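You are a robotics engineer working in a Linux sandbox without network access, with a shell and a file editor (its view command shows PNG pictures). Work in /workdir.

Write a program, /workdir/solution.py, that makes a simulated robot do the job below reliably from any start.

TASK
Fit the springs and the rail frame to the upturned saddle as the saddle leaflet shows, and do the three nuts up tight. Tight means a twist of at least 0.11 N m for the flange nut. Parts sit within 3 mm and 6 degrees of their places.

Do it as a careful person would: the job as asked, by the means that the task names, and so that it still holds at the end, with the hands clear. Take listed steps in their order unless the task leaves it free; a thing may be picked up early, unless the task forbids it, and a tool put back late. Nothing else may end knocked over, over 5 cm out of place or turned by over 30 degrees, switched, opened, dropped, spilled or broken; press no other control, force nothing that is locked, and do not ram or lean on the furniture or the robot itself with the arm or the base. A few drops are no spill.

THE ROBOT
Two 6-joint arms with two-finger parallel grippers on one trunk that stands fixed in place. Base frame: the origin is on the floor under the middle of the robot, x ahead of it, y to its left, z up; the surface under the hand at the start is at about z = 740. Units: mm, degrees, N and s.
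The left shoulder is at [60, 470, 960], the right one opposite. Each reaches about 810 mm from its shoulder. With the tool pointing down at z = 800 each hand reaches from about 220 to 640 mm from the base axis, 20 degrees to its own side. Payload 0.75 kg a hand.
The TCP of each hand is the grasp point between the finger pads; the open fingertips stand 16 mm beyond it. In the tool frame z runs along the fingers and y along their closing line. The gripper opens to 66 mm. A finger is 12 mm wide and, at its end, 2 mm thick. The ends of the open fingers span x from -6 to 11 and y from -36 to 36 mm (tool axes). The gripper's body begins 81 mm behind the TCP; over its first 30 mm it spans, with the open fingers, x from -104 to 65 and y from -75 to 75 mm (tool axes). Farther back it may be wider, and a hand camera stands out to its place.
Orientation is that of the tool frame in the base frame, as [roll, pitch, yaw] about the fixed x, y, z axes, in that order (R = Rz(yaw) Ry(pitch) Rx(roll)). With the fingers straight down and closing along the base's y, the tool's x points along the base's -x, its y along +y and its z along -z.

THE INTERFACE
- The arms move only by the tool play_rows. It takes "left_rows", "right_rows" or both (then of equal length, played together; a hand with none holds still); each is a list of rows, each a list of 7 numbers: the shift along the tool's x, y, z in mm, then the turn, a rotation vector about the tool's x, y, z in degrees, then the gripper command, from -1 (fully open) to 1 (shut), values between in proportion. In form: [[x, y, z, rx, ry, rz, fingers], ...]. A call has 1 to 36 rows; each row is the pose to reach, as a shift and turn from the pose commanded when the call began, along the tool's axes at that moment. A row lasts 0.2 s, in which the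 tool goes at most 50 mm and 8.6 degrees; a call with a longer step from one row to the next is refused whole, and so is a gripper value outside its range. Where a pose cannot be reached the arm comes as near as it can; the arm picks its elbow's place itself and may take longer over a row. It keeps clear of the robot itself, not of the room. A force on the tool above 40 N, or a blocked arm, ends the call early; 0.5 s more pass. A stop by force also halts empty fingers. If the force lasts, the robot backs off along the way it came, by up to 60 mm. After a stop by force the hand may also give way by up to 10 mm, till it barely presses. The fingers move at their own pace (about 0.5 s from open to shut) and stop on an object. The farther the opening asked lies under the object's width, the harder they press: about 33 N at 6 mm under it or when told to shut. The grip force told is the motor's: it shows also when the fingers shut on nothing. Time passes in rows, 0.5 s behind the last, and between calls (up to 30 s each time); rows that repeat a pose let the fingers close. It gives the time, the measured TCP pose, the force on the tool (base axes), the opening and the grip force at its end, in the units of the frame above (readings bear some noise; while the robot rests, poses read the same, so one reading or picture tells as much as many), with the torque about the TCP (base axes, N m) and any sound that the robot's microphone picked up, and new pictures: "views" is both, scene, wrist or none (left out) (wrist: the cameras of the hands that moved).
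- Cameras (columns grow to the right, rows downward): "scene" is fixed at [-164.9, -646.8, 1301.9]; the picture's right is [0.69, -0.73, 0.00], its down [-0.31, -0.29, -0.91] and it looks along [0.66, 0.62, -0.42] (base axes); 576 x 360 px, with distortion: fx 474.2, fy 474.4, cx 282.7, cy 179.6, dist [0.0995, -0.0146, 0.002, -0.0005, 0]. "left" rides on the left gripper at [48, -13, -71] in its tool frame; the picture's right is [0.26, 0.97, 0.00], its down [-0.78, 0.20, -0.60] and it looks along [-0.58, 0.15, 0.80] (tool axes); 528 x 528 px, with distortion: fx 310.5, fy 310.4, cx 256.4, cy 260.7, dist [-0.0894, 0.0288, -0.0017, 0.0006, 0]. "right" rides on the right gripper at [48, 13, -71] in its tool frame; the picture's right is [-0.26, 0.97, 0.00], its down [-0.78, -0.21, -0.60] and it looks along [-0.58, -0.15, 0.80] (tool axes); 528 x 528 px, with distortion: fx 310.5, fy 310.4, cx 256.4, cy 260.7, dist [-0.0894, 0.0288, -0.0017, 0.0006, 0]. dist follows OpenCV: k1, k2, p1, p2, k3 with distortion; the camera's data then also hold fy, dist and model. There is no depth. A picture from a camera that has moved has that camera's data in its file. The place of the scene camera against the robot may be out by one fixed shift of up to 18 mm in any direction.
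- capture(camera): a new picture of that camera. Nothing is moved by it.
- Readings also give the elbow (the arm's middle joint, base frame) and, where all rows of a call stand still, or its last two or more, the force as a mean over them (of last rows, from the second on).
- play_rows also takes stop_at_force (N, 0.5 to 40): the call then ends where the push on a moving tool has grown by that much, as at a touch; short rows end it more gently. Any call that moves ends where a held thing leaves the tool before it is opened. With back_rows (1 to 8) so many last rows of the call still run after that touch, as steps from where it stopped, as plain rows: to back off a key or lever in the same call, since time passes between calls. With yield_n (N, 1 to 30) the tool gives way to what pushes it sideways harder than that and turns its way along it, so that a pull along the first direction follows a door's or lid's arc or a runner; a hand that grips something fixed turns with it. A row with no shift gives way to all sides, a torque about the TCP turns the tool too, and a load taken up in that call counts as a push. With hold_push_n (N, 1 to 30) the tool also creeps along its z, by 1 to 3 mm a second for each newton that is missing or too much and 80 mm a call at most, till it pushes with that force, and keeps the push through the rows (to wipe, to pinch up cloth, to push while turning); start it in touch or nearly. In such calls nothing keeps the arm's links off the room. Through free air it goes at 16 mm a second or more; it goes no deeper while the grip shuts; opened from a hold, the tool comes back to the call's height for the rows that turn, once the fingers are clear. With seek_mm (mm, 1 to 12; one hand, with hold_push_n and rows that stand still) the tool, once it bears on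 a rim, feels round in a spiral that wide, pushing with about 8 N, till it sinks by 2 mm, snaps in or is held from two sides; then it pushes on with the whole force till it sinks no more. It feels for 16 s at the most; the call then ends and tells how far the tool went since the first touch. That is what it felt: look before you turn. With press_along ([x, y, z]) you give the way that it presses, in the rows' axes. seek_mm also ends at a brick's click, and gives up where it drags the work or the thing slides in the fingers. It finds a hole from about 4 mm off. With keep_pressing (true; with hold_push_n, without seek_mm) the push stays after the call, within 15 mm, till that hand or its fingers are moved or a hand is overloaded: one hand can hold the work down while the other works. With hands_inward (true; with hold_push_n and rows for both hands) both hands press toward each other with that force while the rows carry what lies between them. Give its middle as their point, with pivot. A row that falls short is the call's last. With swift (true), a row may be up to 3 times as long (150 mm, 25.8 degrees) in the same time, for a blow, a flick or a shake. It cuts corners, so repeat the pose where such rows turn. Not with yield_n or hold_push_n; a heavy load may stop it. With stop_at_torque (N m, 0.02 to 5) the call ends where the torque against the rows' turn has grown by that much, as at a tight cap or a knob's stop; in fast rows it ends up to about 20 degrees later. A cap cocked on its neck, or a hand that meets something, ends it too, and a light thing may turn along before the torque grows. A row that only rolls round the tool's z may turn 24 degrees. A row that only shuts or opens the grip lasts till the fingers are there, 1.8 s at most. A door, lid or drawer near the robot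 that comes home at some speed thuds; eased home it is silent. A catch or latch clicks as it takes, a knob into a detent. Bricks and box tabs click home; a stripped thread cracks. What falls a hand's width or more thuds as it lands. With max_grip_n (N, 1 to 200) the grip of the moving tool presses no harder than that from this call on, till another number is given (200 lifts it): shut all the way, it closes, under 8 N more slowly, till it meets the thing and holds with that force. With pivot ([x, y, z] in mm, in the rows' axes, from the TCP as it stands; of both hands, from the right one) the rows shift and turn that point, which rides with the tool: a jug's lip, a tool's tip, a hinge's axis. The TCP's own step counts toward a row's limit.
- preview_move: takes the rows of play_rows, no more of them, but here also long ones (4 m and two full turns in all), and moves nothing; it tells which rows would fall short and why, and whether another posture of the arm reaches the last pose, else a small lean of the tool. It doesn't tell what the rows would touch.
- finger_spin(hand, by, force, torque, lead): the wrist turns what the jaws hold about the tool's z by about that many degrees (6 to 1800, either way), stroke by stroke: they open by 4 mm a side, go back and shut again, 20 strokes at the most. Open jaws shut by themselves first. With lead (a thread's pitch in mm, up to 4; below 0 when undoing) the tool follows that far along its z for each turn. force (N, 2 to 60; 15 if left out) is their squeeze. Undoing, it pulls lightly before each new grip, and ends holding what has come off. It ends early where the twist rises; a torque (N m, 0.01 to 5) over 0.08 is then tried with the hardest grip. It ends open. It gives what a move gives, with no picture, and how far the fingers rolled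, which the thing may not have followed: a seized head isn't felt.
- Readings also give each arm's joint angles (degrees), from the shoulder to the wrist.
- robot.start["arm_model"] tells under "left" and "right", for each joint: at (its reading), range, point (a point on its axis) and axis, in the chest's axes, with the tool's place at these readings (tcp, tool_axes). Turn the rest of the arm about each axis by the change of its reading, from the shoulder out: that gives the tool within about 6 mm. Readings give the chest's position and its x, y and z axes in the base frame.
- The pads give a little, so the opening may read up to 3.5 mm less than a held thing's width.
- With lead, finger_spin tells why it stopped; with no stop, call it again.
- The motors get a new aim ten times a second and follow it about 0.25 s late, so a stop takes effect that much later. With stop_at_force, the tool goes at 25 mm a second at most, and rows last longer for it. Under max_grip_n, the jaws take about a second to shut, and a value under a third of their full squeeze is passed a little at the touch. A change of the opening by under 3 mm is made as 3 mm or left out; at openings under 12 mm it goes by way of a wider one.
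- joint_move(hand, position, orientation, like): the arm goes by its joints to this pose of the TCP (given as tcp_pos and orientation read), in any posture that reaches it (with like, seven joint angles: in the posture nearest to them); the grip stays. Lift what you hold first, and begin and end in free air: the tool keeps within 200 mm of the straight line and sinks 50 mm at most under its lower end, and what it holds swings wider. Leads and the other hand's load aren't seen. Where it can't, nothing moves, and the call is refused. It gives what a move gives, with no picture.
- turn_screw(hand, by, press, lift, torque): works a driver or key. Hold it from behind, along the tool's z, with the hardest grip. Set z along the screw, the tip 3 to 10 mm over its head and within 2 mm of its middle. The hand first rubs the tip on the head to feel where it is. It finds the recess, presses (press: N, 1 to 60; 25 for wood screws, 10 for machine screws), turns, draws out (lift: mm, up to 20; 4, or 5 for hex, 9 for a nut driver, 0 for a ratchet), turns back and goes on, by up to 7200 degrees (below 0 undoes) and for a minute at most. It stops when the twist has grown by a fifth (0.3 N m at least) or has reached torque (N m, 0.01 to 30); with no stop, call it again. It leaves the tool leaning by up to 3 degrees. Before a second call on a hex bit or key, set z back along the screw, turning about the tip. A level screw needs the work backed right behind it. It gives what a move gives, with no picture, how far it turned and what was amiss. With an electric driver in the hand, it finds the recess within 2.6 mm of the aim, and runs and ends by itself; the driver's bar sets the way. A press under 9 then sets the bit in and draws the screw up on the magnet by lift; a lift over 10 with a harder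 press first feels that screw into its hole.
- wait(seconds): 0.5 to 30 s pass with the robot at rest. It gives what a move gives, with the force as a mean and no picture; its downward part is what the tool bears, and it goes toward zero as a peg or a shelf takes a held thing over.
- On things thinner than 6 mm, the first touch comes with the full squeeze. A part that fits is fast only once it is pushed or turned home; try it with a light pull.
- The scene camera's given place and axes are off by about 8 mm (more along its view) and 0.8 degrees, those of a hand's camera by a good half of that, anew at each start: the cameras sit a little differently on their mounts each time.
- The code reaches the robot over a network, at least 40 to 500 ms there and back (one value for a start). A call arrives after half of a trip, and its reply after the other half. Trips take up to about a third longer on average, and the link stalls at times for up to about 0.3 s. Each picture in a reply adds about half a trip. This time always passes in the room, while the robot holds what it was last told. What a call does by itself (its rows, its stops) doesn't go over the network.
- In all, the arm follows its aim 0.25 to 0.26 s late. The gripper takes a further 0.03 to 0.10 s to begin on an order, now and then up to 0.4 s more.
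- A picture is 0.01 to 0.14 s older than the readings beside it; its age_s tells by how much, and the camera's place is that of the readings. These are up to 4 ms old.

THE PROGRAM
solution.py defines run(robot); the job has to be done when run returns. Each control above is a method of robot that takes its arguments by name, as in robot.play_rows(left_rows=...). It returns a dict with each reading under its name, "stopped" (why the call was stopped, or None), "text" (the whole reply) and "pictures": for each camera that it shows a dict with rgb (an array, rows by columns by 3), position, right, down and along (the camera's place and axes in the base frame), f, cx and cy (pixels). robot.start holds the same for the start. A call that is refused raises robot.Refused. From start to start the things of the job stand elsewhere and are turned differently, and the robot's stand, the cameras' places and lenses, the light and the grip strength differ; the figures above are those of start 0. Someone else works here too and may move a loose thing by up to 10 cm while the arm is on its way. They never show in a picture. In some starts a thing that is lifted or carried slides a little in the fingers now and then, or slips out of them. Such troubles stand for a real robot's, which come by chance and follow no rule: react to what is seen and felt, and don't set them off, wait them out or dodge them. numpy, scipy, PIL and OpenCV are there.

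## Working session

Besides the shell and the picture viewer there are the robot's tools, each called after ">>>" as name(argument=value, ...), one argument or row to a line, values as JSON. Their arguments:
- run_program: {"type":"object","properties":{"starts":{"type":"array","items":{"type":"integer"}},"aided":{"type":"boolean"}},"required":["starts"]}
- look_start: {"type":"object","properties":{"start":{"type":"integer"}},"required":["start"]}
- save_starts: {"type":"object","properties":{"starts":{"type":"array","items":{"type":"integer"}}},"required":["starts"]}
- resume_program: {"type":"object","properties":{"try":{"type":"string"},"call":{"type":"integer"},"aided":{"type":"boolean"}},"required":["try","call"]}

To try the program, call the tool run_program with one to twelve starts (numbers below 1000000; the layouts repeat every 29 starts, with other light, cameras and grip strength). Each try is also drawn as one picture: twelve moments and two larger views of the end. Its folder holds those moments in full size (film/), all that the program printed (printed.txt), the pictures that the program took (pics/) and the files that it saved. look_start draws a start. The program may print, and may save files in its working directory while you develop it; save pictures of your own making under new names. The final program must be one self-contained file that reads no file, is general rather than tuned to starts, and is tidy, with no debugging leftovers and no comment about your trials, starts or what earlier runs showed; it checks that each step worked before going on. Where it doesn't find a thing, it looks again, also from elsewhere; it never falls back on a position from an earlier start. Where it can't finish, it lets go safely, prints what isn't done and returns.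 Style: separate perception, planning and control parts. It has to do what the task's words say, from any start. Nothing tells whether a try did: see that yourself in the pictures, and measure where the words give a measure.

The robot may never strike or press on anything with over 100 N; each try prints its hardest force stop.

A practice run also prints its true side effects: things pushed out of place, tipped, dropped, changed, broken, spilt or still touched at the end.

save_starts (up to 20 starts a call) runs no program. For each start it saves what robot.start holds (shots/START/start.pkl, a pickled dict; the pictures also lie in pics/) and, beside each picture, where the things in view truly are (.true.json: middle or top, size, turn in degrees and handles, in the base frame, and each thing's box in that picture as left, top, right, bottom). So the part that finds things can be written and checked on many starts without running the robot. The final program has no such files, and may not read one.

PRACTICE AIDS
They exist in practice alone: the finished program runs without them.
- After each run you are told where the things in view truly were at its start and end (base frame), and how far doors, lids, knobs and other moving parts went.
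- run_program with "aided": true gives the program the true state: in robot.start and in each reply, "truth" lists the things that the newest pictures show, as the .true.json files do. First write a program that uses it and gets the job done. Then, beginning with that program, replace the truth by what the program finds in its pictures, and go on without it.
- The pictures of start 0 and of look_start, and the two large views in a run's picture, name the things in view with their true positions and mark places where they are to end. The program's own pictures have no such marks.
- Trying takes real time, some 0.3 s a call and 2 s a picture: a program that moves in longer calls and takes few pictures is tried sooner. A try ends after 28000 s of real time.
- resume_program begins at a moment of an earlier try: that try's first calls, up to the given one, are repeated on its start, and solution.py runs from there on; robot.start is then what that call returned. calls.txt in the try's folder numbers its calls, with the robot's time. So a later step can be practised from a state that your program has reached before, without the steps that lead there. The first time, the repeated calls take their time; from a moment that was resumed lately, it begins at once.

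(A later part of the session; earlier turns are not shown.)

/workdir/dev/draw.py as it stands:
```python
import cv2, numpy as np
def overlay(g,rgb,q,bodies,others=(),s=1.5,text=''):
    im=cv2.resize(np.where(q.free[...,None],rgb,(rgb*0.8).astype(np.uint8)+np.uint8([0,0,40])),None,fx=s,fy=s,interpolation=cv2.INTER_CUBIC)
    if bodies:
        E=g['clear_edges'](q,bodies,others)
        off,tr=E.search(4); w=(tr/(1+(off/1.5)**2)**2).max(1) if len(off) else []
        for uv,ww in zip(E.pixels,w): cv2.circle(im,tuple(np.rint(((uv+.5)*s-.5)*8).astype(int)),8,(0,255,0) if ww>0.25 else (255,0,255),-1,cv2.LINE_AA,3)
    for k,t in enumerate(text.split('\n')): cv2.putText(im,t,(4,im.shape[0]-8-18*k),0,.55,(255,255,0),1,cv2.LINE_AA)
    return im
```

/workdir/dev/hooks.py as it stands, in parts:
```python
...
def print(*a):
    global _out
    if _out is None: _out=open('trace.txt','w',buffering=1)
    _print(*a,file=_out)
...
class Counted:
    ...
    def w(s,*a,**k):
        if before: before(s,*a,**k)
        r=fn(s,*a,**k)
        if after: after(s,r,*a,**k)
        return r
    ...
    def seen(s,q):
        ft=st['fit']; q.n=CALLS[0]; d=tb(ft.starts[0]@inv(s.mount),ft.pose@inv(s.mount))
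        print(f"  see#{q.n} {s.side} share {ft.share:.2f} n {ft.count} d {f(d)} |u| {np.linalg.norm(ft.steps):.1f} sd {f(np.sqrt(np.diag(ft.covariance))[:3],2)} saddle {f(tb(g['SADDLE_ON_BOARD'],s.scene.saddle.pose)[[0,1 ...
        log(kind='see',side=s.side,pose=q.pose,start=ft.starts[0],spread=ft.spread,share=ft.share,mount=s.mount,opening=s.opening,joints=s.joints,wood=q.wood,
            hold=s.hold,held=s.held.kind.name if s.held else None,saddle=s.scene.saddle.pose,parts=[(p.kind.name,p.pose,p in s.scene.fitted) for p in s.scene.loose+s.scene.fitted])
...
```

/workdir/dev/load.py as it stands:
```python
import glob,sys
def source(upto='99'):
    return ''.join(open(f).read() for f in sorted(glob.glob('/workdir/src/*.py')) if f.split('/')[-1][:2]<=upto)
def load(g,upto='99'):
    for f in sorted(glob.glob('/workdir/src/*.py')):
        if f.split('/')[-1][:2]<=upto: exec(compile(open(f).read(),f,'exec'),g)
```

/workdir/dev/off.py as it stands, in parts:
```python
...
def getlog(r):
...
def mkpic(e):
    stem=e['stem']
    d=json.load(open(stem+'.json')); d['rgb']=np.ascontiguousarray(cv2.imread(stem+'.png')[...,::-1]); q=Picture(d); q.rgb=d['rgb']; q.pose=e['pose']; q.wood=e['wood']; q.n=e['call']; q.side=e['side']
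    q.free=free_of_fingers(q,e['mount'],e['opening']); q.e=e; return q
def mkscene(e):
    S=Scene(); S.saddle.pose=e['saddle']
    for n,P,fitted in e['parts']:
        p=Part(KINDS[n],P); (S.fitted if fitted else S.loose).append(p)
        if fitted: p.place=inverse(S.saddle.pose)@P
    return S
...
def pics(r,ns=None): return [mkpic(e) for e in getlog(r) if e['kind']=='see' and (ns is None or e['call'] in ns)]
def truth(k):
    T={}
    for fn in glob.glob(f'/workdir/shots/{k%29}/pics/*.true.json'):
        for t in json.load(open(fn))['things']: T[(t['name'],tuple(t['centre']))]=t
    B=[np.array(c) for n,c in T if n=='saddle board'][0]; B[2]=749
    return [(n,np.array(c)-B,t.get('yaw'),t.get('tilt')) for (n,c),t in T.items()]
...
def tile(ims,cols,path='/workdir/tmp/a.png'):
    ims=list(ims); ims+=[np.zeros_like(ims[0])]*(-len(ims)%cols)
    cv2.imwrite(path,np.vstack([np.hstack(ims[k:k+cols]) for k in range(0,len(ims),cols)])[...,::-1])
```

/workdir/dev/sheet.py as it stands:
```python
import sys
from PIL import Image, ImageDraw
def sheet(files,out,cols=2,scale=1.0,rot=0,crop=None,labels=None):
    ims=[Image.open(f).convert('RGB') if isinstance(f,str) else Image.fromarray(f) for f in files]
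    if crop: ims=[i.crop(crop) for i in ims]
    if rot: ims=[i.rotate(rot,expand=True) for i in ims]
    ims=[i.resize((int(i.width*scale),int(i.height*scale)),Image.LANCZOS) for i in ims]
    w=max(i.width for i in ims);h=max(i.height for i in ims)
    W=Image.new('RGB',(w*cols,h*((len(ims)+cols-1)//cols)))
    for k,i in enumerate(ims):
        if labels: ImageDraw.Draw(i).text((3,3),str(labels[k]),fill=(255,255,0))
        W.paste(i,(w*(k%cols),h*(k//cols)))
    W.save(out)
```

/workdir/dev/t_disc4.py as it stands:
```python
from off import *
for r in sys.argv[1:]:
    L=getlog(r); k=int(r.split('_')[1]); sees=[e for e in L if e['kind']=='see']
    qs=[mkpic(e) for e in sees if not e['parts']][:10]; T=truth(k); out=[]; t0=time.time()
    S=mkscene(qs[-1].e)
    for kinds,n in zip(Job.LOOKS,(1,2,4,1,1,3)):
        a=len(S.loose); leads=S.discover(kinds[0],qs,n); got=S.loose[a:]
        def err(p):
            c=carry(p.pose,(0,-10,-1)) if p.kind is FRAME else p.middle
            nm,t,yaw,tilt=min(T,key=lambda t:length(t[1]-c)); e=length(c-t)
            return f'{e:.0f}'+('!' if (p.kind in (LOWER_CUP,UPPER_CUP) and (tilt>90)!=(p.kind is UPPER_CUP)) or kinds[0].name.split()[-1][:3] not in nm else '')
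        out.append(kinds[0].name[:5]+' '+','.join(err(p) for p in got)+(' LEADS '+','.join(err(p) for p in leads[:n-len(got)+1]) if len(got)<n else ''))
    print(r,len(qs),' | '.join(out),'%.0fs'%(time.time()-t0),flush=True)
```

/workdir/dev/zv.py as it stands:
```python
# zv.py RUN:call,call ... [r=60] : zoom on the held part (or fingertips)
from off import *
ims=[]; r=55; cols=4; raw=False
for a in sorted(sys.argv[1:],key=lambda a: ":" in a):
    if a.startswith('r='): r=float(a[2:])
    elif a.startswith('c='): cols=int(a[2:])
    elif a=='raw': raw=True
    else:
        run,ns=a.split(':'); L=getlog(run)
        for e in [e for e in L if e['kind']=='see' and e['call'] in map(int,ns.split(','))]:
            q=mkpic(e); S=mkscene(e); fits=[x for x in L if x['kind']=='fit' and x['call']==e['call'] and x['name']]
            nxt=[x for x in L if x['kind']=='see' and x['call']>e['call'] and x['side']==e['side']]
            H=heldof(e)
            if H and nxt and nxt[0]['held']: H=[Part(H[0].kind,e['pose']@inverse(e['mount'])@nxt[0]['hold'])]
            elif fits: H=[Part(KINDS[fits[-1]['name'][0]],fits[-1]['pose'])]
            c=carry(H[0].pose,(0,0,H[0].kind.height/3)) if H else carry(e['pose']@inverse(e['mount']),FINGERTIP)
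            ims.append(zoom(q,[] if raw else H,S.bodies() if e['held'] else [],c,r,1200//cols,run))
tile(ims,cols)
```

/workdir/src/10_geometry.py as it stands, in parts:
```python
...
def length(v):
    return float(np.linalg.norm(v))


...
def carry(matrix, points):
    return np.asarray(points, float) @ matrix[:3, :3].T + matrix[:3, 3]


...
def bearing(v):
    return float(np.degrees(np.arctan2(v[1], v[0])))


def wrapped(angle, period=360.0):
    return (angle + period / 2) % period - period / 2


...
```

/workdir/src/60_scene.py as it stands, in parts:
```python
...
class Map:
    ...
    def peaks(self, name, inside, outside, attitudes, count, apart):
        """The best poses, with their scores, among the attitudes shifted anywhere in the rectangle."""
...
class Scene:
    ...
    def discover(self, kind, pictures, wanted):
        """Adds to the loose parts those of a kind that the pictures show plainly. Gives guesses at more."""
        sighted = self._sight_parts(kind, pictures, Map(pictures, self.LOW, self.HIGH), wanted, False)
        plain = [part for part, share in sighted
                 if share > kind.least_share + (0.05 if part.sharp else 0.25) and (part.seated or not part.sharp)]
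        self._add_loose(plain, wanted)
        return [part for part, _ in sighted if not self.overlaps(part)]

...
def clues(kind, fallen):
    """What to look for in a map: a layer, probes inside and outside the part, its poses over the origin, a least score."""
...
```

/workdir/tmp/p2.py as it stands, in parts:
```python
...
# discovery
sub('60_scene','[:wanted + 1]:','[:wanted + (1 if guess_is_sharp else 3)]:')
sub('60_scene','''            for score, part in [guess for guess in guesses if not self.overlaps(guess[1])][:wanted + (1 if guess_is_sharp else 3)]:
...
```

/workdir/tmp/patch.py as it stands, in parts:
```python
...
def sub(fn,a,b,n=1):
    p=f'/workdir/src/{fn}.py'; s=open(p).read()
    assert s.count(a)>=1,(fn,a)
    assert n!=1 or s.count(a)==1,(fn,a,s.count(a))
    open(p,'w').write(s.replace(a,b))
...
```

```bash
cd /workdir && cat src/87_nuts.py dev/hooks.py dev/dev_solution.py dev/build.sh dev/t_plan.py tmp/patch.py
```

```text
# ======================================================================================
# Control: running a nut down its stud and tightening it
# ======================================================================================


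class Tightening:
    """Turns a nut in strokes about its stud, taking a fresh grip on its flats for each."""

    SEATED, FIRM, TIGHT = 0.13, 0.18, 0.25      # N m; a reading holds up to 0.1 of the wrist's own friction

    def __init__(self, strokes, nut):
        self.strokes, self.nut, self.arm, self.scene = strokes, nut, strokes.arm, strokes.arm.scene
        tip = min(STUD_TIPS, key=lambda tip: length((tip - nut.place[:3, 3])[:2]))
        self.seat, self.aside, self.yaw, self.prisings = tip[2] - NUT_SEATS, np.zeros(3), strokes.first, 0

    def run(self):
        self._approach()
        sweep, turned, misses = self.strokes.first - self.strokes.last, 0.0, 0
        while turned < 12 * 360 and misses < 8:
            start, careful = self.yaw, self._height < 1.3 * NUT_LEAD
            end = max(self.strokes.last, start - 120) if careful else self.strokes.last
            whole = self._stroke(end, 7.0 if careful else 9.0 + 0.035 * sweep)
            on_flats = NUT_FLATS - 1.5 < self.arm.opening < NUT_FLATS + 3.2
            turned += start - self.yaw
            if on_flats:
                self._nut_turned(start - self.yaw)
            else:
                misses += 1
                self._move_nut(1.5 if self.arm.opening > NUT_FLATS else -1.0, 0)
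            if whole and on_flats:
                self._swing_back(look=careful or turned // 200 != (turned - start + self.yaw) // 200)
            else:
                self._withdraw()
                self._approach()
                if not whole and self._tighten():
                    return self._check_height(self._withdraw(look=True))
                misses += not whole
        raise Setback("a flange nut does not come tight")

    # ---- where the nut is

    @property
    def _height(self):
        return self.nut.place[2, 3] - self.seat

    def _move_nut(self, rise, yaw):
        place = self.nut.place
        z = np.clip(place[2, 3] + rise, self.seat, self.seat + NUT_SEATS - NUT_SLIDES + 1)
        self.nut.place = flat_pose(*place[:2, 3], z, bearing(place[:3, 0]) + yaw)
        self.nut.pose = self.scene.saddle.pose @ self.nut.place

    def _nut_turned(self, angle):
        self._move_nut(-NUT_LEAD * angle / 360, self.yaw + 30 - bearing(self.nut.pose[:3, 0]))

    def _sight(self, picture, yaw_doubt):
        fit = fit_body(self.nut, [picture], self.scene.bodies(but=self.nut), np.diag([0.8, 0.8, 0.5, 0.5, 0.5, yaw_doubt]))
        if fit.share > 0.4:
            twist = twist_between(self.nut.pose, fit.pose)
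            self.aside = 0.6 * twist[:3] * (1, 1, 0)
            self._move_nut(0, twist[5])

    def _check_height(self, picture):
        where = self.scene.find_on_saddle(self.nut, [picture])
        if where is not None and where[2, 3] - self.scene.saddle.pose[2, 3] - self.seat > 5.5:
            self._move_nut(where[2, 3] - self.nut.pose[2, 3] - 1.5, 0)
            raise Setback("a flange nut is stuck above its seat")

    def _first_flats(self):
        """The first yaw in the hand's swing at which the fingers lie on two flats."""
        first = self.strokes.first + self.strokes.SPARE
        return first - (first - bearing(self.nut.pose[:3, 0]) - 30) % 60

    # ---- moves

    def _tool(self, yaw, height=0.0):
        return pinch(self.nut.pose[:3, 3] + self.aside + (self.strokes.DEPTH + height) * Z_AXIS, yaw, self.strokes.pitch)

    def _arc(self, end, rise=0.0):
        shares = np.linspace(0, 1, 2 + int(abs(end - self.yaw) / 4))[1:]
        return [self.arm.joints] + [self.arm.joints_for(self._tool(self.yaw + share * (end - self.yaw), share * rise))
                                    for share in shares]

    def _approach(self):
        arm = self.arm
        arm.grip, self.yaw = grip_for(self.strokes.OPENING), self._first_flats()
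        arm.travel(self._tool(self.yaw, 24), 8)
        self._sight(arm.go(self._tool(self.yaw, 11), step=8, look=True), 15.0)
        self.yaw = self._first_flats()
        arm.go(self._tool(self.yaw), step=5)
        self._centre()

    def _centre(self):
        for _ in range(2):
            target = self._tool(self.yaw)
            if length((inverse(target) @ self.arm.tool)[:3, 3] * (1, 0.6, 1)) > 2.3:
                self.arm.go(target, step=5, learn=False)

    def _stroke(self, end, swing_step):
        """Grips and turns. Tells whether the nut gave way all along."""
        middle = (self.yaw + end) / 2
        whole = self.arm.follow(self._arc(end, -NUT_LEAD * (self.yaw - end) / 360), swing_step=swing_step, opening=0,
                                learn=False, swift=True, stop_at_torque=self.SEATED)
        self.yaw = middle + wrapped(bearing(-self.arm.tool[:3, 0]) - middle)
        self.scene.saddle_touched()
        return whole

    def _swing_back(self, look):
        start = self._first_flats()
        if not self.arm.follow(self._arc(start), swing_step=18, opening=self.strokes.OPENING, look=look, swift=True):
            raise Setback(f"the {self.arm.side} arm was stopped at a flange nut")
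        self.yaw = start
        if look:
            self._sight(self.arm.see(), 3.0)
        self._centre()

    def _withdraw(self, look=False):
        self.arm.set_opening(self.strokes.OPENING)
        return self.arm.rise(22, look)

    def _tighten(self):
        """Turns on by small steps. Tells whether the nut is tight.

        It is when the twist is high, or when it prises the hardest grip open: once under a firm twist, or time after time.
        """
        arm, twists, openings = self.arm, [0.0], []
        arm.set_opening(0)
        self.scene.saddle_touched()
        while len(twists) < 20 and self.yaw > self.strokes.last - 6 and abs(arm.opening - NUT_FLATS) < 1.5:
            arm.turn_on(arm.joints_for(self._tool(self.yaw - 3)) - arm.joints_for(self._tool(self.yaw)))
            self.yaw -= 3
            twists.append(arm.twist)
            openings.append(arm.opening)
            steady, prised = np.mean(twists[-2:]), arm.opening - min(openings)
            self.prisings += arm.opening >= NUT_FLATS + 1.5 and prised > 0.9 and max(twists) > self.SEATED
            if steady > self.TIGHT or (steady > self.FIRM and prised > 0.45) or self.prisings > 3:
                self._nut_turned(0)
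                return True
            if len(twists) > 7 and np.mean(twists[-4:]) < 0.06:
                break
        self._nut_turned(3 * len(openings))
        self._withdraw()
        self._approach()
        return False


# dev-only logging
import pickle, os, time, sys, cv2, numpy as np
np.set_printoptions(precision=2,suppress=True,linewidth=220)
T0=time.time(); _out=None; _log=None; CALLS=[0]; LAST={}
_print=print
def print(*a):
    global _out
    if _out is None: _out=open('trace.txt','w',buffering=1)
    _print(*a,file=_out)
def log(**e):
    global _log
    if _log is None: _log=open('log.pkl','wb')
    pickle.dump(dict(e,call=CALLS[0]),_log); _log.flush()
def f(v,n=1): return '['+' '.join(f'{x:.{n}f}' for x in np.ravel(v))+']'
def _names(g):
    N={id(v):k for k,v in g.items() if isinstance(v,type) or type(v).__name__ in ('Kind','Hand')}
    for k,v in g.items():
        if type(v).__name__=='Kind': N[id(v.solids)]='solids:'+k
    for k,v in g['HANDS'].items(): N[id(v)]='hand:'+k
    return N
def checkpoint(g,robot,job):
    N=_names(g); N[id(robot)]='robot'
    class P(pickle.Pickler):
        def persistent_id(s,o):
            if type(o).__name__ in ('Picture','Handling') or (isinstance(o,dict) and 'pictures' in o): return 'none'
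            return N.get(id(o)) if not (isinstance(o,type) and o.__module__ in ('builtins','numpy')) else None
    P(open(f'ck_{CALLS[0]}.pkl','wb')).dump(job)
def restore(g,robot,path):
    class U(pickle.Unpickler):
        def persistent_load(s,k): return robot if k=='robot' else None if k=='none' else g[k[7:]].solids if k.startswith('solids:') else g['HANDS'][k[5:]] if k.startswith('hand:') else g[k]
    return U(open(path,'rb')).load()
class Counted:
    def __init__(s,r): s.r=r; s.start=r.start; s.Refused=r.Refused
    def __getattr__(s,k):
        fn=getattr(s.r,k)
        def call(**a):
            CALLS[0]+=1; r=fn(**a); LAST['t']=r.get('time',0)
            if r.get('truth'): LAST['truth']=r['truth']
            head=r['text'].split('time:')[0].strip().replace('\n',' ')
            extra=[l for l in r['text'].split('\n') if 'sound' in l.lower() or 'heard' in l.lower()]
            if r['stopped'] or extra or 'hold_push_n' in a or 'reach' in head: print(f'   c{CALLS[0]} TEXT',{k:v for k,v in a.items() if 'rows' not in k},r['stopped'],'|',head[:400],extra)
            log(kind='call',control=k,args=a,reply={k:v for k,v in r.items() if k!='pictures'})
            return r
        return call
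def wrap(cls,name,before=None,after=None):
    fn=getattr(cls,name)
    def w(s,*a,**k):
        if before: before(s,*a,**k)
        r=fn(s,*a,**k)
        if after: after(s,r,*a,**k)
        return r
    setattr(cls,name,w)
def install(g):
    Arm,Job,H,T=g['Arm'],g['Job'],g['Handling'],g['Tightening']; st={}; tb,inv=g['twist_between'],g['inverse']
    def head(): return f"c{CALLS[0]} t{LAST.get('t',0):.0f} rt{time.time()-T0:.0f}"
    def followed(s,ok,path,**o):
        r=s.reply; k=s.side; e=tb(s.tool_for(path[-1]),s.tool)
        print(f"  {k[0]} {head()} tip {f(s.tip)} err {f(e)} q {f(s.joints,0)} F {f(r[k+'_force'],0)} tw {s.twist:.2f} op {s.opening}"+('' if ok else ' STOPPED'))
    wrap(Arm,'follow',after=followed)
    wrap(Arm,'turn_on',after=lambda s,r,c: print(f"  turn_on {head()} tw {s.twist:.2f} op {s.opening} yaw {g['bearing'](-s.tool[:3,0]):.1f} F {f(s.reply[s.side+'_force'],0)}"))
    wrap(Arm,'set_opening',after=lambda s,r,o: print(f"  set_opening {o} {head()} -> {s.opening} gf {s.reply[s.side+'_grasp_force']}"))
    wrap(Arm,'jump',after=lambda s,r,o: print(f"  jump {s.side[0]} {head()} tip {f(s.tip)} err {f(tb(o,s.tool))}"))
    wrap(g['Scene'],'locate_camera',after=lambda s,r,*a,**k: st.update(fit=r))
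    def seen(s,q):
        ft=st['fit']; q.n=CALLS[0]; d=tb(ft.starts[0]@inv(s.mount),ft.pose@inv(s.mount))
        print(f"  see#{q.n} {s.side} share {ft.share:.2f} n {ft.count} d {f(d)} |u| {np.linalg.norm(ft.steps):.1f} sd {f(np.sqrt(np.diag(ft.covariance))[:3],2)} saddle {f(tb(g['SADDLE_ON_BOARD'],s.scene.saddle.pose)[[0,1,5]])}")
        log(kind='see',side=s.side,pose=q.pose,start=ft.starts[0],spread=ft.spread,share=ft.share,mount=s.mount,opening=s.opening,joints=s.joints,wood=q.wood,
            hold=s.hold,held=s.held.kind.name if s.held else None,saddle=s.scene.saddle.pose,parts=[(p.kind.name,p.pose,p in s.scene.fitted) for p in s.scene.loose+s.scene.fitted])
    wrap(Arm,'see',after=seen)
    fb=g['fit_body']
    def fit_body(body,pictures,others,spread):
        ft=fb(body,pictures,others,spread); chain=[sys._getframe(k).f_code.co_name for k in (1,2,3,4)]
        if 'discover' not in chain and '_make_out' not in chain+[sys._getframe(5).f_code.co_name]:
            name=[v.name for k,v in g.items() if type(v).__name__=='Kind' and v.solids is body.solids]
            print(f"    fit({chain[1]}) #{getattr(pictures[0],'n','?')} share {ft.share:.2f} n {ft.count} d {f(tb(body.pose,ft.pose))} at {f(ft.pose[:3,3])} tilt {f(ft.pose[:2,2]*57.3)}")
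            log(kind='fit',n=getattr(pictures[0],'n',None),pose=ft.pose,start=body.pose,name=name,share=ft.share,by=chain[1])
        return ft
    g['fit_body']=fit_body
    wrap(g['Scene'],'find_on_saddle',after=lambda s,r,p,q: print('  ON SADDLE',p.kind.name,None if r is None else f(tb(p.pose,r))))
    def sighted(s,r,kind,pictures,seen,wanted,fallen):
        print('  SIGHTED',kind.name,'near' if fallen else 'far',wanted,' '.join(f"{p.kind.name[0]}{f(p.middle,0)}t{g['angle_between'](p.pose[:3,2],g['Z_AXIS']):.0f}:{sh:.2f}" for p,sh in r[:wanted+3]))
    wrap(g['Scene'],'_sight_parts',after=sighted)
    def found(s,r,parts,wanted):
        for p in parts:
            if p in s.loose: print('  FOUND',p.kind.name,f(p.pose[:3,3]),f(g['rotvec_of'](p.pose),0))
    wrap(g['Scene'],'_add_loose',after=found)
    def step(name):
        def before(s,*a):
            print(f'STEP {name}',s.steps[0].name if s.steps else len(s.slack_nuts),head()); checkpoint(g,s.arms[0].robot,s)
        return before
    wrap(Job,'fit_next',before=step('fit')); wrap(Job,'tighten_next',before=step('tighten'))
    for n in ('survey','inspect','recover','stand_clear'): wrap(Job,n,before=lambda s,*a,n=n: print('JOB',n,head()))
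    def planned(s,r,m):
        w=m.source.arms.index(m.arm); A,B=m.source.where@m.grip,m.goal@m.grip; ab=g['angle_between']; Z=g['Z_AXIS']
        print(f"PLAN {s.kind.name} {m.arm.side} cost {m.source.taking[w,m.family]:.1f}+{m.target.leaving[w,m.family]:.1f} pitch {ab(A[:3,2],-Z):.0f}->{ab(B[:3,2],-Z):.0f} yaw {g['bearing'](-A[:3,0]):.0f}->{g['bearing'](-B[:3,0]):.0f} from {f(m.source.where[:3,3])} to {f(m.goal[:3,3])}")
    wrap(H,'__init__',after=planned)
    def held(s,r,*a):
        if s.place is not None: print(f"    IN HAND {r} hold {f(tb(inv(s.move.grip),s.arm.hold))} miss {f(tb(s.arm.tool@s.arm.hold,s._goal(0)))}")
        else: print(f"    IN HAND hold {f(tb(inv(s.move.grip),s.arm.hold))}")
    wrap(H,'_find_in_hand',after=held)
    for n in ("_align","_thread","_dip","_lower","_let_go","tip_out"): wrap(H,n,before=lambda s,*a,n=n: print(" ",n,[round(float(x),1) for x in a[:2]]))
    wrap(T,'__init__',after=lambda s,r,k,n: print(f'STROKES {k.arm.side} pitch {k.pitch} {k.first:.0f}..{k.last:.0f} cost {k.cost:.1f} nut {f(n.place[:3,3])}'))
    wrap(T,'_stroke',after=lambda s,r,*a: print(f'  STROKE whole {r} yaw {s.yaw:.0f} height {s._height:.2f} aside {f(s.aside[:2])}'))
    wrap(T,'_tighten',before=lambda s: print('  TIGHTEN'),after=lambda s,r: print('  TIGHT',r))
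    def say(*a): print('SAY',head(),*a); _print(f'c{CALLS[0]}',*a)
    g['print']=say
def main(g,robot):
    install(g); R=Counted(robot)
    try:
        if robot.start.get('time',0)>0:
            path=open('/workdir/tmp/resume.txt').read().strip(); CALLS[0]=int(path.split('ck_')[1].split('.')[0])
            job=restore(g,R,path)
            for A in job.arms: A.reply=robot.start; A.finger_views=[None]*6
            if os.path.exists('/workdir/tmp/resume.py'): exec(open('/workdir/tmp/resume.py').read(),g,dict(job=job))
            job.run(); _print('undone',job.undone())
        else: g['run_job'](R)
    finally: _print('real time %.0f'%(time.time()-T0))
import sys; sys.path.insert(0,'/workdir/dev')
import load, hooks; load.load(globals())
open('source.py','w').write(load.source())
run_job=run
def run(robot): hooks.main(globals(),robot)
#!/bin/bash
cd /workdir && python3 -c "
import sys; sys.path.insert(0,'dev'); import load
open('solution.py','w').write(load.source())"
python3 -m pyflakes solution.py 2>/dev/null; wc -l solution.py
from off import *
class FakeRobot: pass
def world(k):
    st=pickle.load(open(f'/workdir/shots/{k}/start.pkl','rb')); R=FakeRobot(); R.start=st
    T={}
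    for fn in glob.glob(f'/workdir/shots/{k}/pics/*.true.json'):
        for t in json.load(open(fn))['things']: T[(t['name'],tuple(t['centre']))]=t
    B=[np.array(c) for n,c in T if n=='saddle board'][0]; B[2]=749
    S=Scene(); arms=[Arm(R,s,S) for s in ('left','right')]
    for A in arms: A.errors.base=pose(-B)
    for (n,c),t in T.items():
        c=np.array(c)-B; yaw=t.get('yaw',0)+90; tilt=t.get('tilt',0)
        kind={'spring cup':LOWER_CUP if tilt<90 else UPPER_CUP,'large coil spring':LARGE_SPRING,'small nose spring':NOSE_SPRING,'rail frame':FRAME,'cross brace':BRACE,'flange nut':NUT}.get(n)
        if kind is None: continue
        if kind is FRAME:
            P=flat_pose(0,0,0,yaw)@pose((0,0,0),turn(tilt*X_AXIS)); P[:3,3]=c-carry(P,(0,-10,-1))
        elif kind is BRACE: P=flat_pose(*(c-(0,0,2)),90)
        else:
            P=pose((0,0,0),turn(tilt*Y_AXIS) if kind.evidence=='coil' else None); P[:3,3]=c-carry(P,(0,0,kind.height/2))
        S.loose.append(Part(kind,P))
    return S,arms,B
def pit(T): return angle_between(T[:3,2],-Z_AXIS)
if __name__=='__main__':
  for k in map(int,sys.argv[1:]):
    S,arms,B=world(k); t0=time.time(); out=[]; worst=0
    for step in leaflet_steps():
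        txt=''
        for hop in range(4):
            parts=[p for p in S.loose if p.kind is step.kind]
            if not parts: txt='missing'; break
            t1=time.time()
            plan=plan_move(S,arms,parts,raised(S.saddle.pose@step.place,step.drop),step.gates[0]+12); worst=max(worst,time.time()-t1)
            if plan is None: txt+='---'; p=parts[0]; S.loose.remove(p); S.add_fitted(p,step.place); break
            m,direct=plan; p=m.source.part; w=arms.index(m.arm)
            txt+=f"{m.arm.side[0]}{m.source.taking[w,m.family]+m.target.leaving[w,m.family]:.1f}p{pit(m.goal@m.grip):.0f}"
            if direct: S.loose.remove(p); S.add_fitted(p,step.place); break
            p.pose=m.goal; txt+='>'
        out.append(txt)
    for p in [p for p in S.fitted if p.kind is NUT]:
        t1=time.time(); s=Strokes(S,arms,p); worst=max(worst,time.time()-t1)
        out.append(f'{s.arm.side[0]} p{s.pitch} s{s.first-s.last:.0f}' if np.isfinite(s.cost) else '---')
    print(k,B[:2],' | '.join(out),'%.0fs worst %.1f'%(time.time()-t0,worst),flush=True)
import re
def sub(fn,a,b,n=1):
    p=f'/workdir/src/{fn}.py'; s=open(p).read()
    assert s.count(a)>=1,(fn,a)
    assert n!=1 or s.count(a)==1,(fn,a,s.count(a))
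    open(p,'w').write(s.replace(a,b))
def between(fn,a,b,new):
    p=f'/workdir/src/{fn}.py'; s=open(p).read(); i=s.index(a); j=s.index(b,i)
    open(p,'w').write(s[:i]+new+s[j:])
```

```bash
cd /workdir && python3 - <<'EOF'
import sys; sys.path.insert(0,'tmp')
from patch import *
sub('60_scene','''        plain = [part for part, share in sighted
                 if share > kind.least_share + (0.05 if part.sharp else 0.25) and (part.seated or not part.sharp)]
''','''        plain = [part for part, share in sighted if share > kind.least_share + (0.05 if part.sharp else 0.25)
                 and (part.seated or kind in (FRAME, LARGE_SPRING, NOSE_SPRING))]
''')
EOF
grep -nE "see#|FOUND|JOB|STEP" runs/029_start180/trace.txt | head -50; cd dev; timeout 500 python3 t_disc4.py 029_174 029_175 029_176 029_178 029_179 029_181 029_196
```

```text
1:STEP fit lower spring cup on the far stud c0 t0 rt1
2:JOB survey c0 t0 rt1
5:  see#3 left share 0.79 n 586 d [0.0 0.0 0.0 -0.0 -0.0 0.0] |u| 0.6 sd [0.67 0.51 0.36] saddle [-0.1 -0.2 0.0]
7:  see#4 left share 0.77 n 668 d [-0.2 -1.4 -0.3 -0.0 0.0 0.0] |u| 1.0 sd [0.48 0.38 0.34] saddle [0.0 -0.2 0.1]
9:  see#5 left share 0.83 n 362 d [0.1 -0.1 0.2 0.0 0.1 -0.0] |u| 0.6 sd [0.56 0.49 0.44] saddle [0.0 -0.2 0.1]
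11:  see#6 left share 0.97 n 100 d [0.3 0.2 -0.7 0.1 0.0 -0.0] |u| 0.6 sd [1.06 0.89 0.58] saddle [0.0 -0.2 0.1]
13:  see#7 left share 0.74 n 285 d [-0.2 0.3 0.2 -0.0 0.0 -0.1] |u| 0.6 sd [1.03 0.97 1.28] saddle [-0.0 -0.2 0.1]
16:  see#10 right share 0.83 n 678 d [0.1 -0.3 -0.1 -0.0 0.0 -0.1] |u| 1.5 sd [0.46 0.53 0.31] saddle [0.2 0.1 0.1]
18:  see#11 right share 0.81 n 551 d [2.8 -3.6 -0.1 -0.5 -0.2 0.1] |u| 2.1 sd [0.49 0.57 0.46] saddle [0.1 0.1 0.1]
20:  see#12 right share 0.82 n 340 d [-0.0 2.4 -0.1 0.1 -0.0 0.1] |u| 1.2 sd [0.52 0.53 0.36] saddle [0.1 0.0 0.1]
22:  see#13 right share 0.81 n 215 d [1.9 -1.4 0.1 -0.2 -0.1 -0.1] |u| 1.4 sd [0.77 0.85 0.30] saddle [0.1 0.0 0.1]
24:  see#14 right share 0.91 n 132 d [0.3 -1.2 0.3 -0.1 0.0 -0.1] |u| 0.8 sd [0.91 0.79 1.01] saddle [0.1 0.0 0.1]
25:  FOUND large spring [-176.3 33.3 -9.0] [0 0 -0]
26:  FOUND large spring [-165.4 230.8 -4.0] [0 -14 -0]
27:  FOUND lower spring cup [-95.1 189.9 8.0] [-0 -0 -0]
28:  FOUND upper spring cup [-95.3 329.9 4.0] [-0 0 -0]
29:  FOUND upper spring cup [-20.1 330.1 4.0] [-0 -0 0]
30:  FOUND lower spring cup [-20.0 190.0 8.0] [-0 0 -0]
31:  FOUND cross brace [70.6 285.4 9.0] [0 0 90]
32:  FOUND nose spring [-153.6 391.0 -9.0] [-0 -0 -0]
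33:  FOUND flange nut [75.3 -177.3 8.0] [-0 -0 4]
34:  FOUND flange nut [75.5 -239.4 8.0] [0 -0 -2]
35:  FOUND flange nut [75.3 -301.1 8.0] [0 -0 -18]
37:  see#15 left share 0.72 n 879 d [-0.6 -1.1 0.3 -0.1 -0.1 0.1] |u| 1.3 sd [0.29 0.37 0.39] saddle [0.1 -0.2 0.1]
39:  see#16 left share 0.78 n 689 d [-0.4 0.2 -0.2 -0.1 0.0 -0.2] |u| 1.0 sd [0.24 0.45 0.35] saddle [0.0 -0.2 0.1]
41:  see#17 left share 0.83 n 399 d [-0.4 0.0 0.6 0.0 0.1 -0.0] |u| 0.7 sd [0.31 0.49 0.71] saddle [0.0 -0.2 0.1]
43:  see#18 left share 0.78 n 369 d [0.3 0.2 -0.8 0.1 -0.1 -0.0] |u| 0.9 sd [0.34 0.47 0.27] saddle [0.0 -0.2 0.1]
45:  see#19 left share 0.80 n 631 d [-0.0 -0.1 -0.1 -0.0 -0.0 -0.0] |u| 0.9 sd [0.25 0.33 0.18] saddle [0.2 -0.1 0.1]
47:  see#20 left share 0.75 n 639 d [0.6 -0.3 0.0 -0.1 0.0 0.0] |u| 1.0 sd [0.23 0.26 0.24] saddle [0.1 -0.2 0.1]
49:  see#21 left share 0.83 n 233 d [-0.1 0.0 0.2 -0.0 -0.1 -0.0] |u| 0.7 sd [0.34 0.29 0.36] saddle [0.2 -0.2 0.1]
51:  see#22 left share 0.82 n 190 d [0.2 0.0 -0.8 0.0 -0.0 -0.1] |u| 1.0 sd [0.32 0.44 0.29] saddle [0.2 -0.1 0.1]
53:  see#23 left share 0.97 n 127 d [0.1 0.1 -0.9 0.1 -0.0 -0.0] |u| 0.8 sd [0.40 0.57 0.41] saddle [0.2 -0.1 0.1]
54:  FOUND large spring [-176.3 33.2 -9.0] [0 -0 -0]
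55:  FOUND large spring [-180.2 231.5 -9.0] [0 -0 -0]
56:  FOUND upper spring cup [-20.1 330.1 4.0] [0 0 0]
57:  FOUND upper spring cup [-95.3 330.0 4.0] [-0 0 0]
58:  FOUND lower spring cup [-95.1 189.9 8.0] [-0 -0 -0]
59:  FOUND lower spring cup [-20.0 190.0 8.0] [-0 0 0]
60:  FOUND cross brace [70.6 285.4 9.0] [0 -0 90]
61:  FOUND nose spring [-153.1 391.9 -9.0] [0 -0 0]
62:  FOUND flange nut [75.5 -239.4 8.0] [0 -0 -2]
63:  FOUND flange nut [75.3 -177.3 8.0] [-0 -0 4]
64:  FOUND flange nut [75.3 -301.1 8.0] [0 -0 -18]
67:  see#25 right share 0.78 n 406 d [-0.4 -0.1 0.3 -0.0 -0.0 -0.0] |u| 0.5 sd [0.84 0.83 0.88] saddle [0.2 -0.1 0.1]
69:  see#26 right share 0.72 n 1103 d [-0.5 1.3 0.3 -0.1 0.1 0.0] |u| 1.9 sd [0.35 0.23 0.26] saddle [-0.2 -0.2 0.0]
71:  see#27 right share 0.76 n 1066 d [-0.3 0.1 -0.5 0.1 0.1 -0.0] |u| 0.9 sd [0.35 0.27 0.29] saddle [-0.0 0.0 0.0]
73:  see#28 right share 0.79 n 894 d [-0.2 1.8 0.3 -0.1 0.0 -0.1] |u| 2.3 sd [0.28 0.20 0.19] saddle [-0.2 0.0 -0.0]
75:  see#29 right share 0.78 n 554 d [0.3 -0.3 0.5 -0.0 -0.0 -0.0] |u| 0.6 sd [0.30 0.31 0.20] saddle [-0.2 0.0 -0.0]
77:  see#30 right share 0.71 n 256 d [-0.3 -0.5 0.5 -0.1 -0.0 -0.1] |u| 1.0 sd [0.47 0.53 0.33] saddle [-0.2 0.0 -0.0]
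79:  see#31 right share 0.66 n 142 d [0.3 0.3 -0.3 0.0 -0.1 0.1] |u| 0.4 sd [0.49 0.68 0.79] saddle [-0.2 0.0 -0.0]
029_174 10 rail  1 | large 1,1 | lower 1,1,1,1 | cross 1 | nose   LEADS 0,70! | flang 1,1,1 14s
029_175 10 rail  1 | large 1,1 | lower 1,1,1,1 | cross 1 | nose   LEADS 10,13 | flang 1,1,1 11s
029_176 10 rail  2 | large 0,0 | lower 1,1,1,1 | cross 1 | nose  1 | flang 1,1,1 12s
029_178 10 rail  2 | large 0,1 | lower 1,1,1,1 | cross 1 | nose   LEADS 0,10 | flang 1,1,1 11s
029_179 10 rail  3 | large 1 LEADS 3,14 | lower 1,1,2,1 | cross 1 | nose  1 | flang 1,1,1 12s
029_181 10 rail  2 | large 1 LEADS 2,14 | lower 1,1,1,1 | cross 1 | nose   LEADS 1,19 | flang 1,1,1 12s
029_196 10 rail  1 | large  LEADS 1,0,14 | lower 1,1,1,1 | cross 1 | nose   LEADS 27,27 | flang 1,1,1 11s
```

```bash
cd /workdir && python3 dev/zv.py 029_180:11,12,13,14 raw r=200 c=4 2>&1 | tail -3; sed -n 79,110p runs/029_start180/trace.txt | cut -c1-200
```

```text
  see#31 right share 0.66 n 142 d [0.3 0.3 -0.3 0.0 -0.1 0.1] |u| 0.4 sd [0.49 0.68 0.79] saddle [-0.2 0.0 -0.0]
  r c32 t142 rt338 tip [89.7 -244.1 135.0] err [0.3 -0.8 -0.3 0.1 -0.1 -0.0] q [13 -37 46 4 84 -34] F [13 3 2] tw -0.01 op 65.9
  see#32 right share 0.61 n 332 d [0.2 -0.2 -0.3 0.1 -0.1 0.1] |u| 0.7 sd [0.36 0.46 0.29] saddle [-0.2 0.0 -0.0]
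  r c33 t145 rt342 tip [84.6 -123.0 127.7] err [-0.6 -0.5 0.8 -0.1 -0.1 -0.3] q [23 -35 43 10 76 -38] F [7 3 -0] tw 0.00 op 65.9
  see#33 right share 0.82 n 192 d [-0.7 0.2 0.4 -0.0 0.1 0.0] |u| 1.2 sd [0.40 0.42 0.38] saddle [-0.2 -0.1 -0.0]
  FOUND rail frame [-93.8 -235.7 13.8] [-12 -8 105]
  FOUND large spring [-176.0 33.1 -9.0] [-0 -0 -0]
  FOUND large spring [-179.9 231.6 -9.0] [-0 0 -0]
  FOUND upper spring cup [-95.3 330.0 4.0] [-0 0 0]
  FOUND upper spring cup [-20.2 330.1 4.0] [-0 -0 0]
  FOUND lower spring cup [-95.1 189.9 8.0] [-0 -0 -0]
  FOUND lower spring cup [-20.0 190.0 8.0] [-0 -0 0]
  FOUND cross brace [70.6 285.3 9.0] [0 0 90]
  FOUND nose spring [-152.7 392.3 -9.0] [0 0 0]
  FOUND flange nut [75.5 -239.3 8.0] [0 0 -0]
  FOUND flange nut [75.5 -177.3 8.0] [-0 0 0]
  r c34 t175 rt391 tip [-191.3 -285.8 240.2] err [0.4 1.2 -0.1 -0.2 0.2 0.0] q [20 -96 108 4 82 18] F [2 1 -1] tw 0.00 op 65.9
  l c35 t180 rt396 tip [-153.9 433.0 91.5] err [0.7 0.4 0.4 -0.1 -0.1 0.2] q [-20 -78 122 -12 42 77] F [0 -0 0] tw -0.03 op 65.9
  see#35 left share 0.65 n 1409 d [-0.5 1.4 0.4 -0.2 0.3 -0.1] |u| 2.1 sd [0.30 0.35 0.45] saddle [-0.2 0.2 -0.1]
  l c36 t184 rt401 tip [-168.8 403.2 98.8] err [-0.6 1.2 -0.1 -0.0 -0.0 -0.2] q [-33 -73 113 2 54 -0] F [-3 3 -2] tw 0.03 op 65.9
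  see#36 left share 0.79 n 531 d [-0.3 -0.2 -0.3 0.0 0.1 0.2] |u| 0.8 sd [0.26 0.30 0.49] saddle [-0.2 0.2 -0.0]
  l c37 t188 rt405 tip [-189.1 376.2 91.4] err [0.8 -0.4 0.2 -0.2 0.1 -0.1] q [-45 -78 122 15 42 -77] F [3 -2 -1] tw 0.08 op 65.9
  see#37 left share 0.99 n 41 d [0.1 -0.2 0.1 -0.0 -0.0 -0.1] |u| 0.4 sd [1.14 0.54 0.95] saddle [-0.2 0.2 -0.0]
  FOUND rail frame [-93.8 -235.7 13.8] [-12 -8 105]
  FOUND large spring [-180.2 231.4 -9.0] [0 0 -0]
  FOUND large spring [-176.1 33.0 -9.0] [-0 -0 0]
  FOUND upper spring cup [-20.2 330.2 4.0] [-0 -0 -0]
  FOUND upper spring cup [-95.3 330.1 4.0] [-0 -0 0]
  FOUND lower spring cup [-95.1 189.9 8.0] [-0 -0 -0]
  FOUND lower spring cup [-20.0 190.0 8.0] [0 0 0]
  FOUND cross brace [70.6 285.3 9.0] [0 0 90]
  FOUND nose spring [-153.9 391.7 -9.0] [-0 0 0]
```

```bash
cd /workdir && cat dev/zv.py; cat > /tmp/v.py <<'EOF'
import sys; sys.path.insert(0,'/workdir/dev')
from off import *
qs=pics('029_180',[10,11,12,13,14,29])
tile([q.rgb for q in qs],3,'/workdir/tmp/b.png')
EOF
python3 /tmp/v.py
```

```text
# zv.py RUN:call,call ... [r=60] : zoom on the held part (or fingertips)
from off import *
ims=[]; r=55; cols=4; raw=False
for a in sorted(sys.argv[1:],key=lambda a: ":" in a):
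    if a.startswith('r='): r=float(a[2:])
    elif a.startswith('c='): cols=int(a[2:])
    elif a=='raw': raw=True
    else:
        run,ns=a.split(':'); L=getlog(run)
        for e in [e for e in L if e['kind']=='see' and e['call'] in map(int,ns.split(','))]:
            q=mkpic(e); S=mkscene(e); fits=[x for x in L if x['kind']=='fit' and x['call']==e['call'] and x['name']]
            nxt=[x for x in L if x['kind']=='see' and x['call']>e['call'] and x['side']==e['side']]
            H=heldof(e)
            if H and nxt and nxt[0]['held']: H=[Part(H[0].kind,e['pose']@inverse(e['mount'])@nxt[0]['hold'])]
            elif fits: H=[Part(KINDS[fits[-1]['name'][0]],fits[-1]['pose'])]
            c=carry(H[0].pose,(0,0,H[0].kind.height/3)) if H else carry(e['pose']@inverse(e['mount']),FINGERTIP)
            ims.append(zoom(q,[] if raw else H,S.bodies() if e['held'] else [],c,r,1200//cols,run))
tile(ims,cols)
```

View /workdir/tmp/b.png

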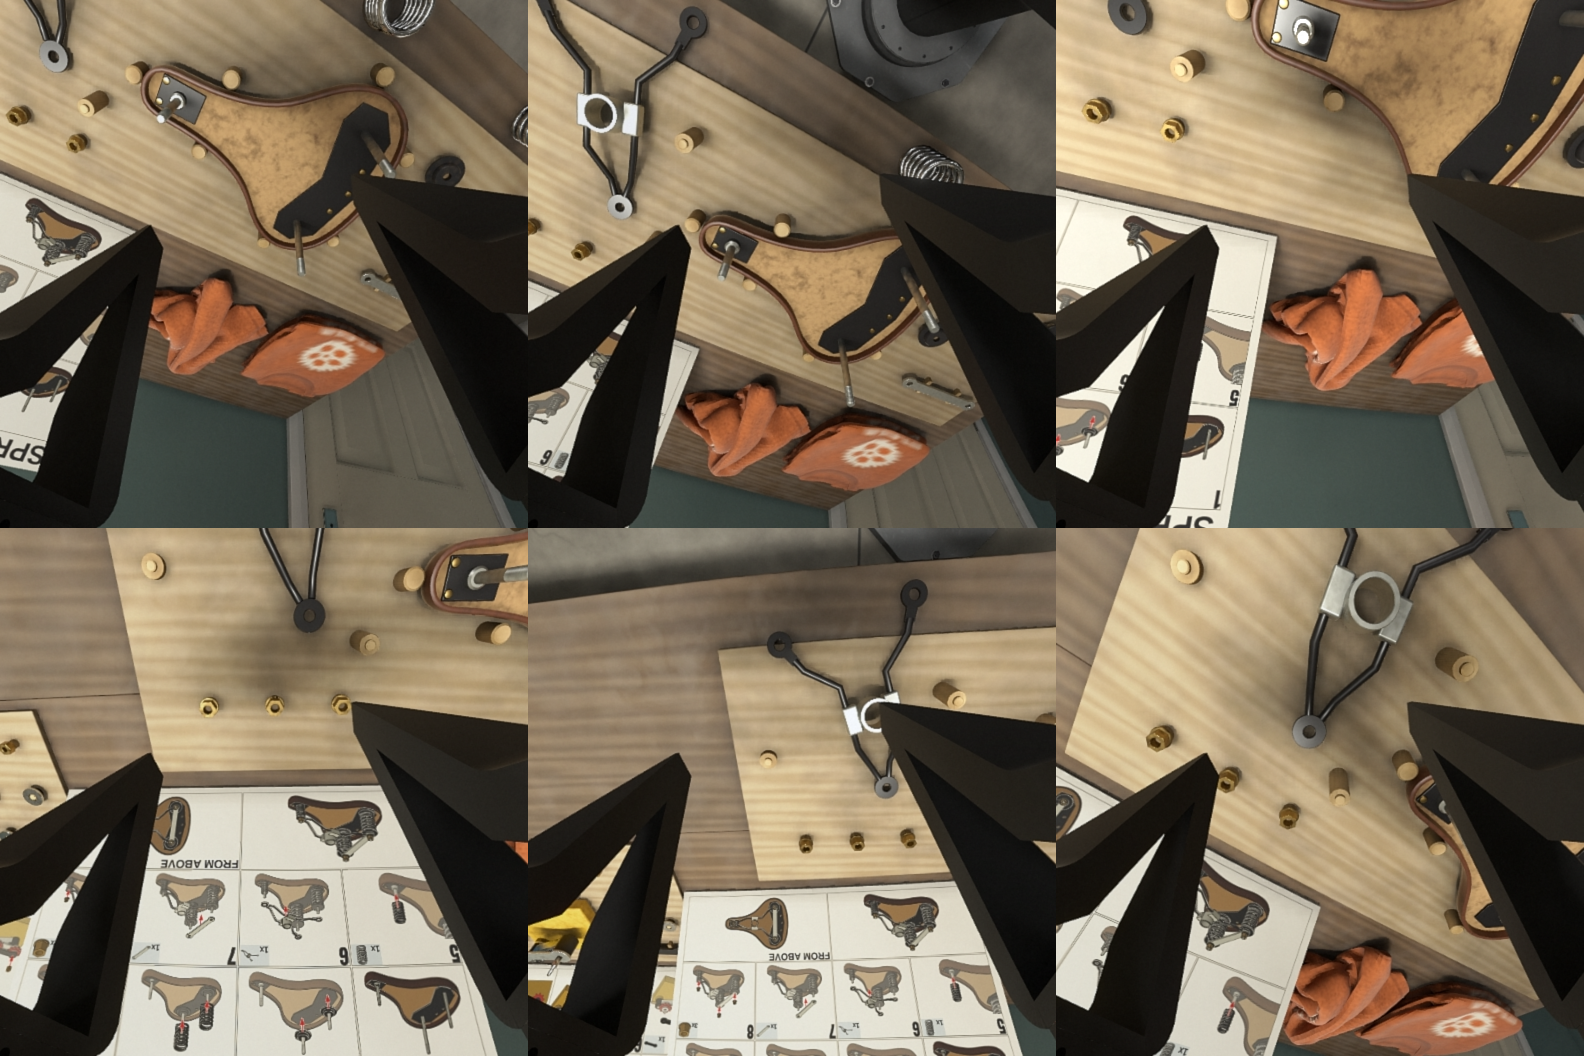

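```bash
cd /workdir/dev && cat > t_frame.py <<'EOF'
from off import *
for r in sys.argv[1:]:
    L=getlog(r); k=int(r.split('_')[1]); sees=[e for e in L if e['kind']=='see']
    qs=[mkpic(e) for e in sees if not e['parts']][:10]; T=[t for t in truth(k) if t[0]=='rail frame'][0]; t0=time.time()
    S=mkscene(qs[-1].e); seen=Map(qs,S.LOW,S.HIGH)
    *clue,least=clues(FRAME,False)[0]
    print(r,' '.join(f"{s:.2f}:{length(carry(w,(0,-10,-1))-T[1]):.0f}/{wrapped(bearing(w[:3,0])-T[2]-90):.0f}" for s,w in seen.peaks(*clue,7,25)),flush=True)
EOF
python3 t_frame.py $(ls ../runs | grep -E "^02[79]" | sed 's/_start/_/')
```

```text
027_148 0.29:472/98 0.28:14/-1 0.28:599/104 0.27:370/-58 0.26:449/116 0.26:75/59 0.26:397/-67
027_153 0.59:5/-9 0.35:69/-63 0.33:69/-42 0.33:63/-117 0.33:36/-63 0.30:115/174 0.29:165/12
027_154 0.32:25/3 0.29:596/93 0.28:296/-24 0.27:370/-66 0.27:538/129 0.27:476/84 0.26:378/-81
027_156 0.30:240/-177 0.28:607/84 0.28:210/-147 0.27:25/3 0.27:302/-21 0.27:224/-177 0.27:366/90
027_158 0.39:1/-6 0.32:129/-126 0.31:79/-60 0.30:687/-168 0.29:694/105 0.28:131/171 0.28:650/-60
027_159 0.39:5/-3 0.34:584/-105 0.31:678/-27 0.31:194/99 0.30:610/33 0.30:171/-30 0.29:633/15
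027_160 0.35:25/3 0.30:469/93 0.28:505/45 0.28:597/99 0.27:240/-177 0.27:376/-72 0.26:650/99
027_164 0.48:4/-5 0.28:414/94 0.28:573/-68 0.28:45/175 0.28:624/-110 0.28:132/-113 0.27:687/-56
027_165 0.54:5/0 0.34:89/171 0.29:140/141 0.29:54/-36 0.28:623/-141 0.28:542/-180 0.28:554/177
027_166 0.29:617/78 0.28:506/27 0.27:572/105 0.27:457/78 0.26:678/-36 0.26:402/123 0.25:21/-3
027_170 0.57:4/3 0.34:630/-162 0.31:94/174 0.31:687/153 0.30:659/-177 0.26:718/129 0.26:56/-33
027_171 0.47:5/5 0.29:716/152 0.29:669/89 0.27:626/125 0.27:701/-142 0.27:663/17 0.27:434/-61
029_174 0.47:4/-2 0.34:40/-179 0.28:72/-173 0.28:52/-164 0.27:414/-167 0.27:472/-128 0.27:568/-95
029_175 0.52:9/9 0.34:583/96 0.33:656/-15 0.32:59/45 0.31:80/-177 0.29:41/-126 0.29:674/117
029_176 0.45:5/2 0.32:61/38 0.29:162/50 0.29:65/176 0.28:120/-163 0.28:188/38 0.28:450/-97
029_178 0.31:5/-6 0.28:400/-9 0.28:557/-165 0.27:305/45 0.27:367/6 0.26:490/111 0.26:527/-141
029_179 0.42:6/0 0.32:71/-42 0.30:71/-42 0.28:475/-42 0.26:38/159 0.26:619/-51 0.26:89/3
029_180 0.36:48/-16 0.33:3/-4 0.29:378/107 0.29:549/5 0.29:80/38 0.28:614/-49 0.27:113/-124
029_181 0.37:4/-3 0.30:541/-177 0.29:496/-177 0.29:188/66 0.27:472/-171 0.27:404/24 0.27:578/-138
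029_184 0.41:3/0 0.34:64/-36 0.32:181/-156 0.32:56/-36 0.32:179/57 0.29:663/-135 0.29:147/87
029_186 0.47:10/6 0.32:56/45 0.30:580/99 0.28:321/-51 0.28:545/126 0.27:107/-123 0.27:400/-84
029_190 0.43:8/-9 0.25:672/21 0.25:156/-165 0.25:604/-159 0.25:755/114 0.25:91/6 0.25:43/-162
029_191 0.33:10/7 0.31:441/109 0.30:488/70 0.27:464/91 0.27:615/76 0.26:417/118 0.26:60/43
029_196 0.46:3/-3 0.33:75/36 0.30:127/120 0.28:506/9 0.27:174/-33 0.27:56/-9 0.26:30/12
```

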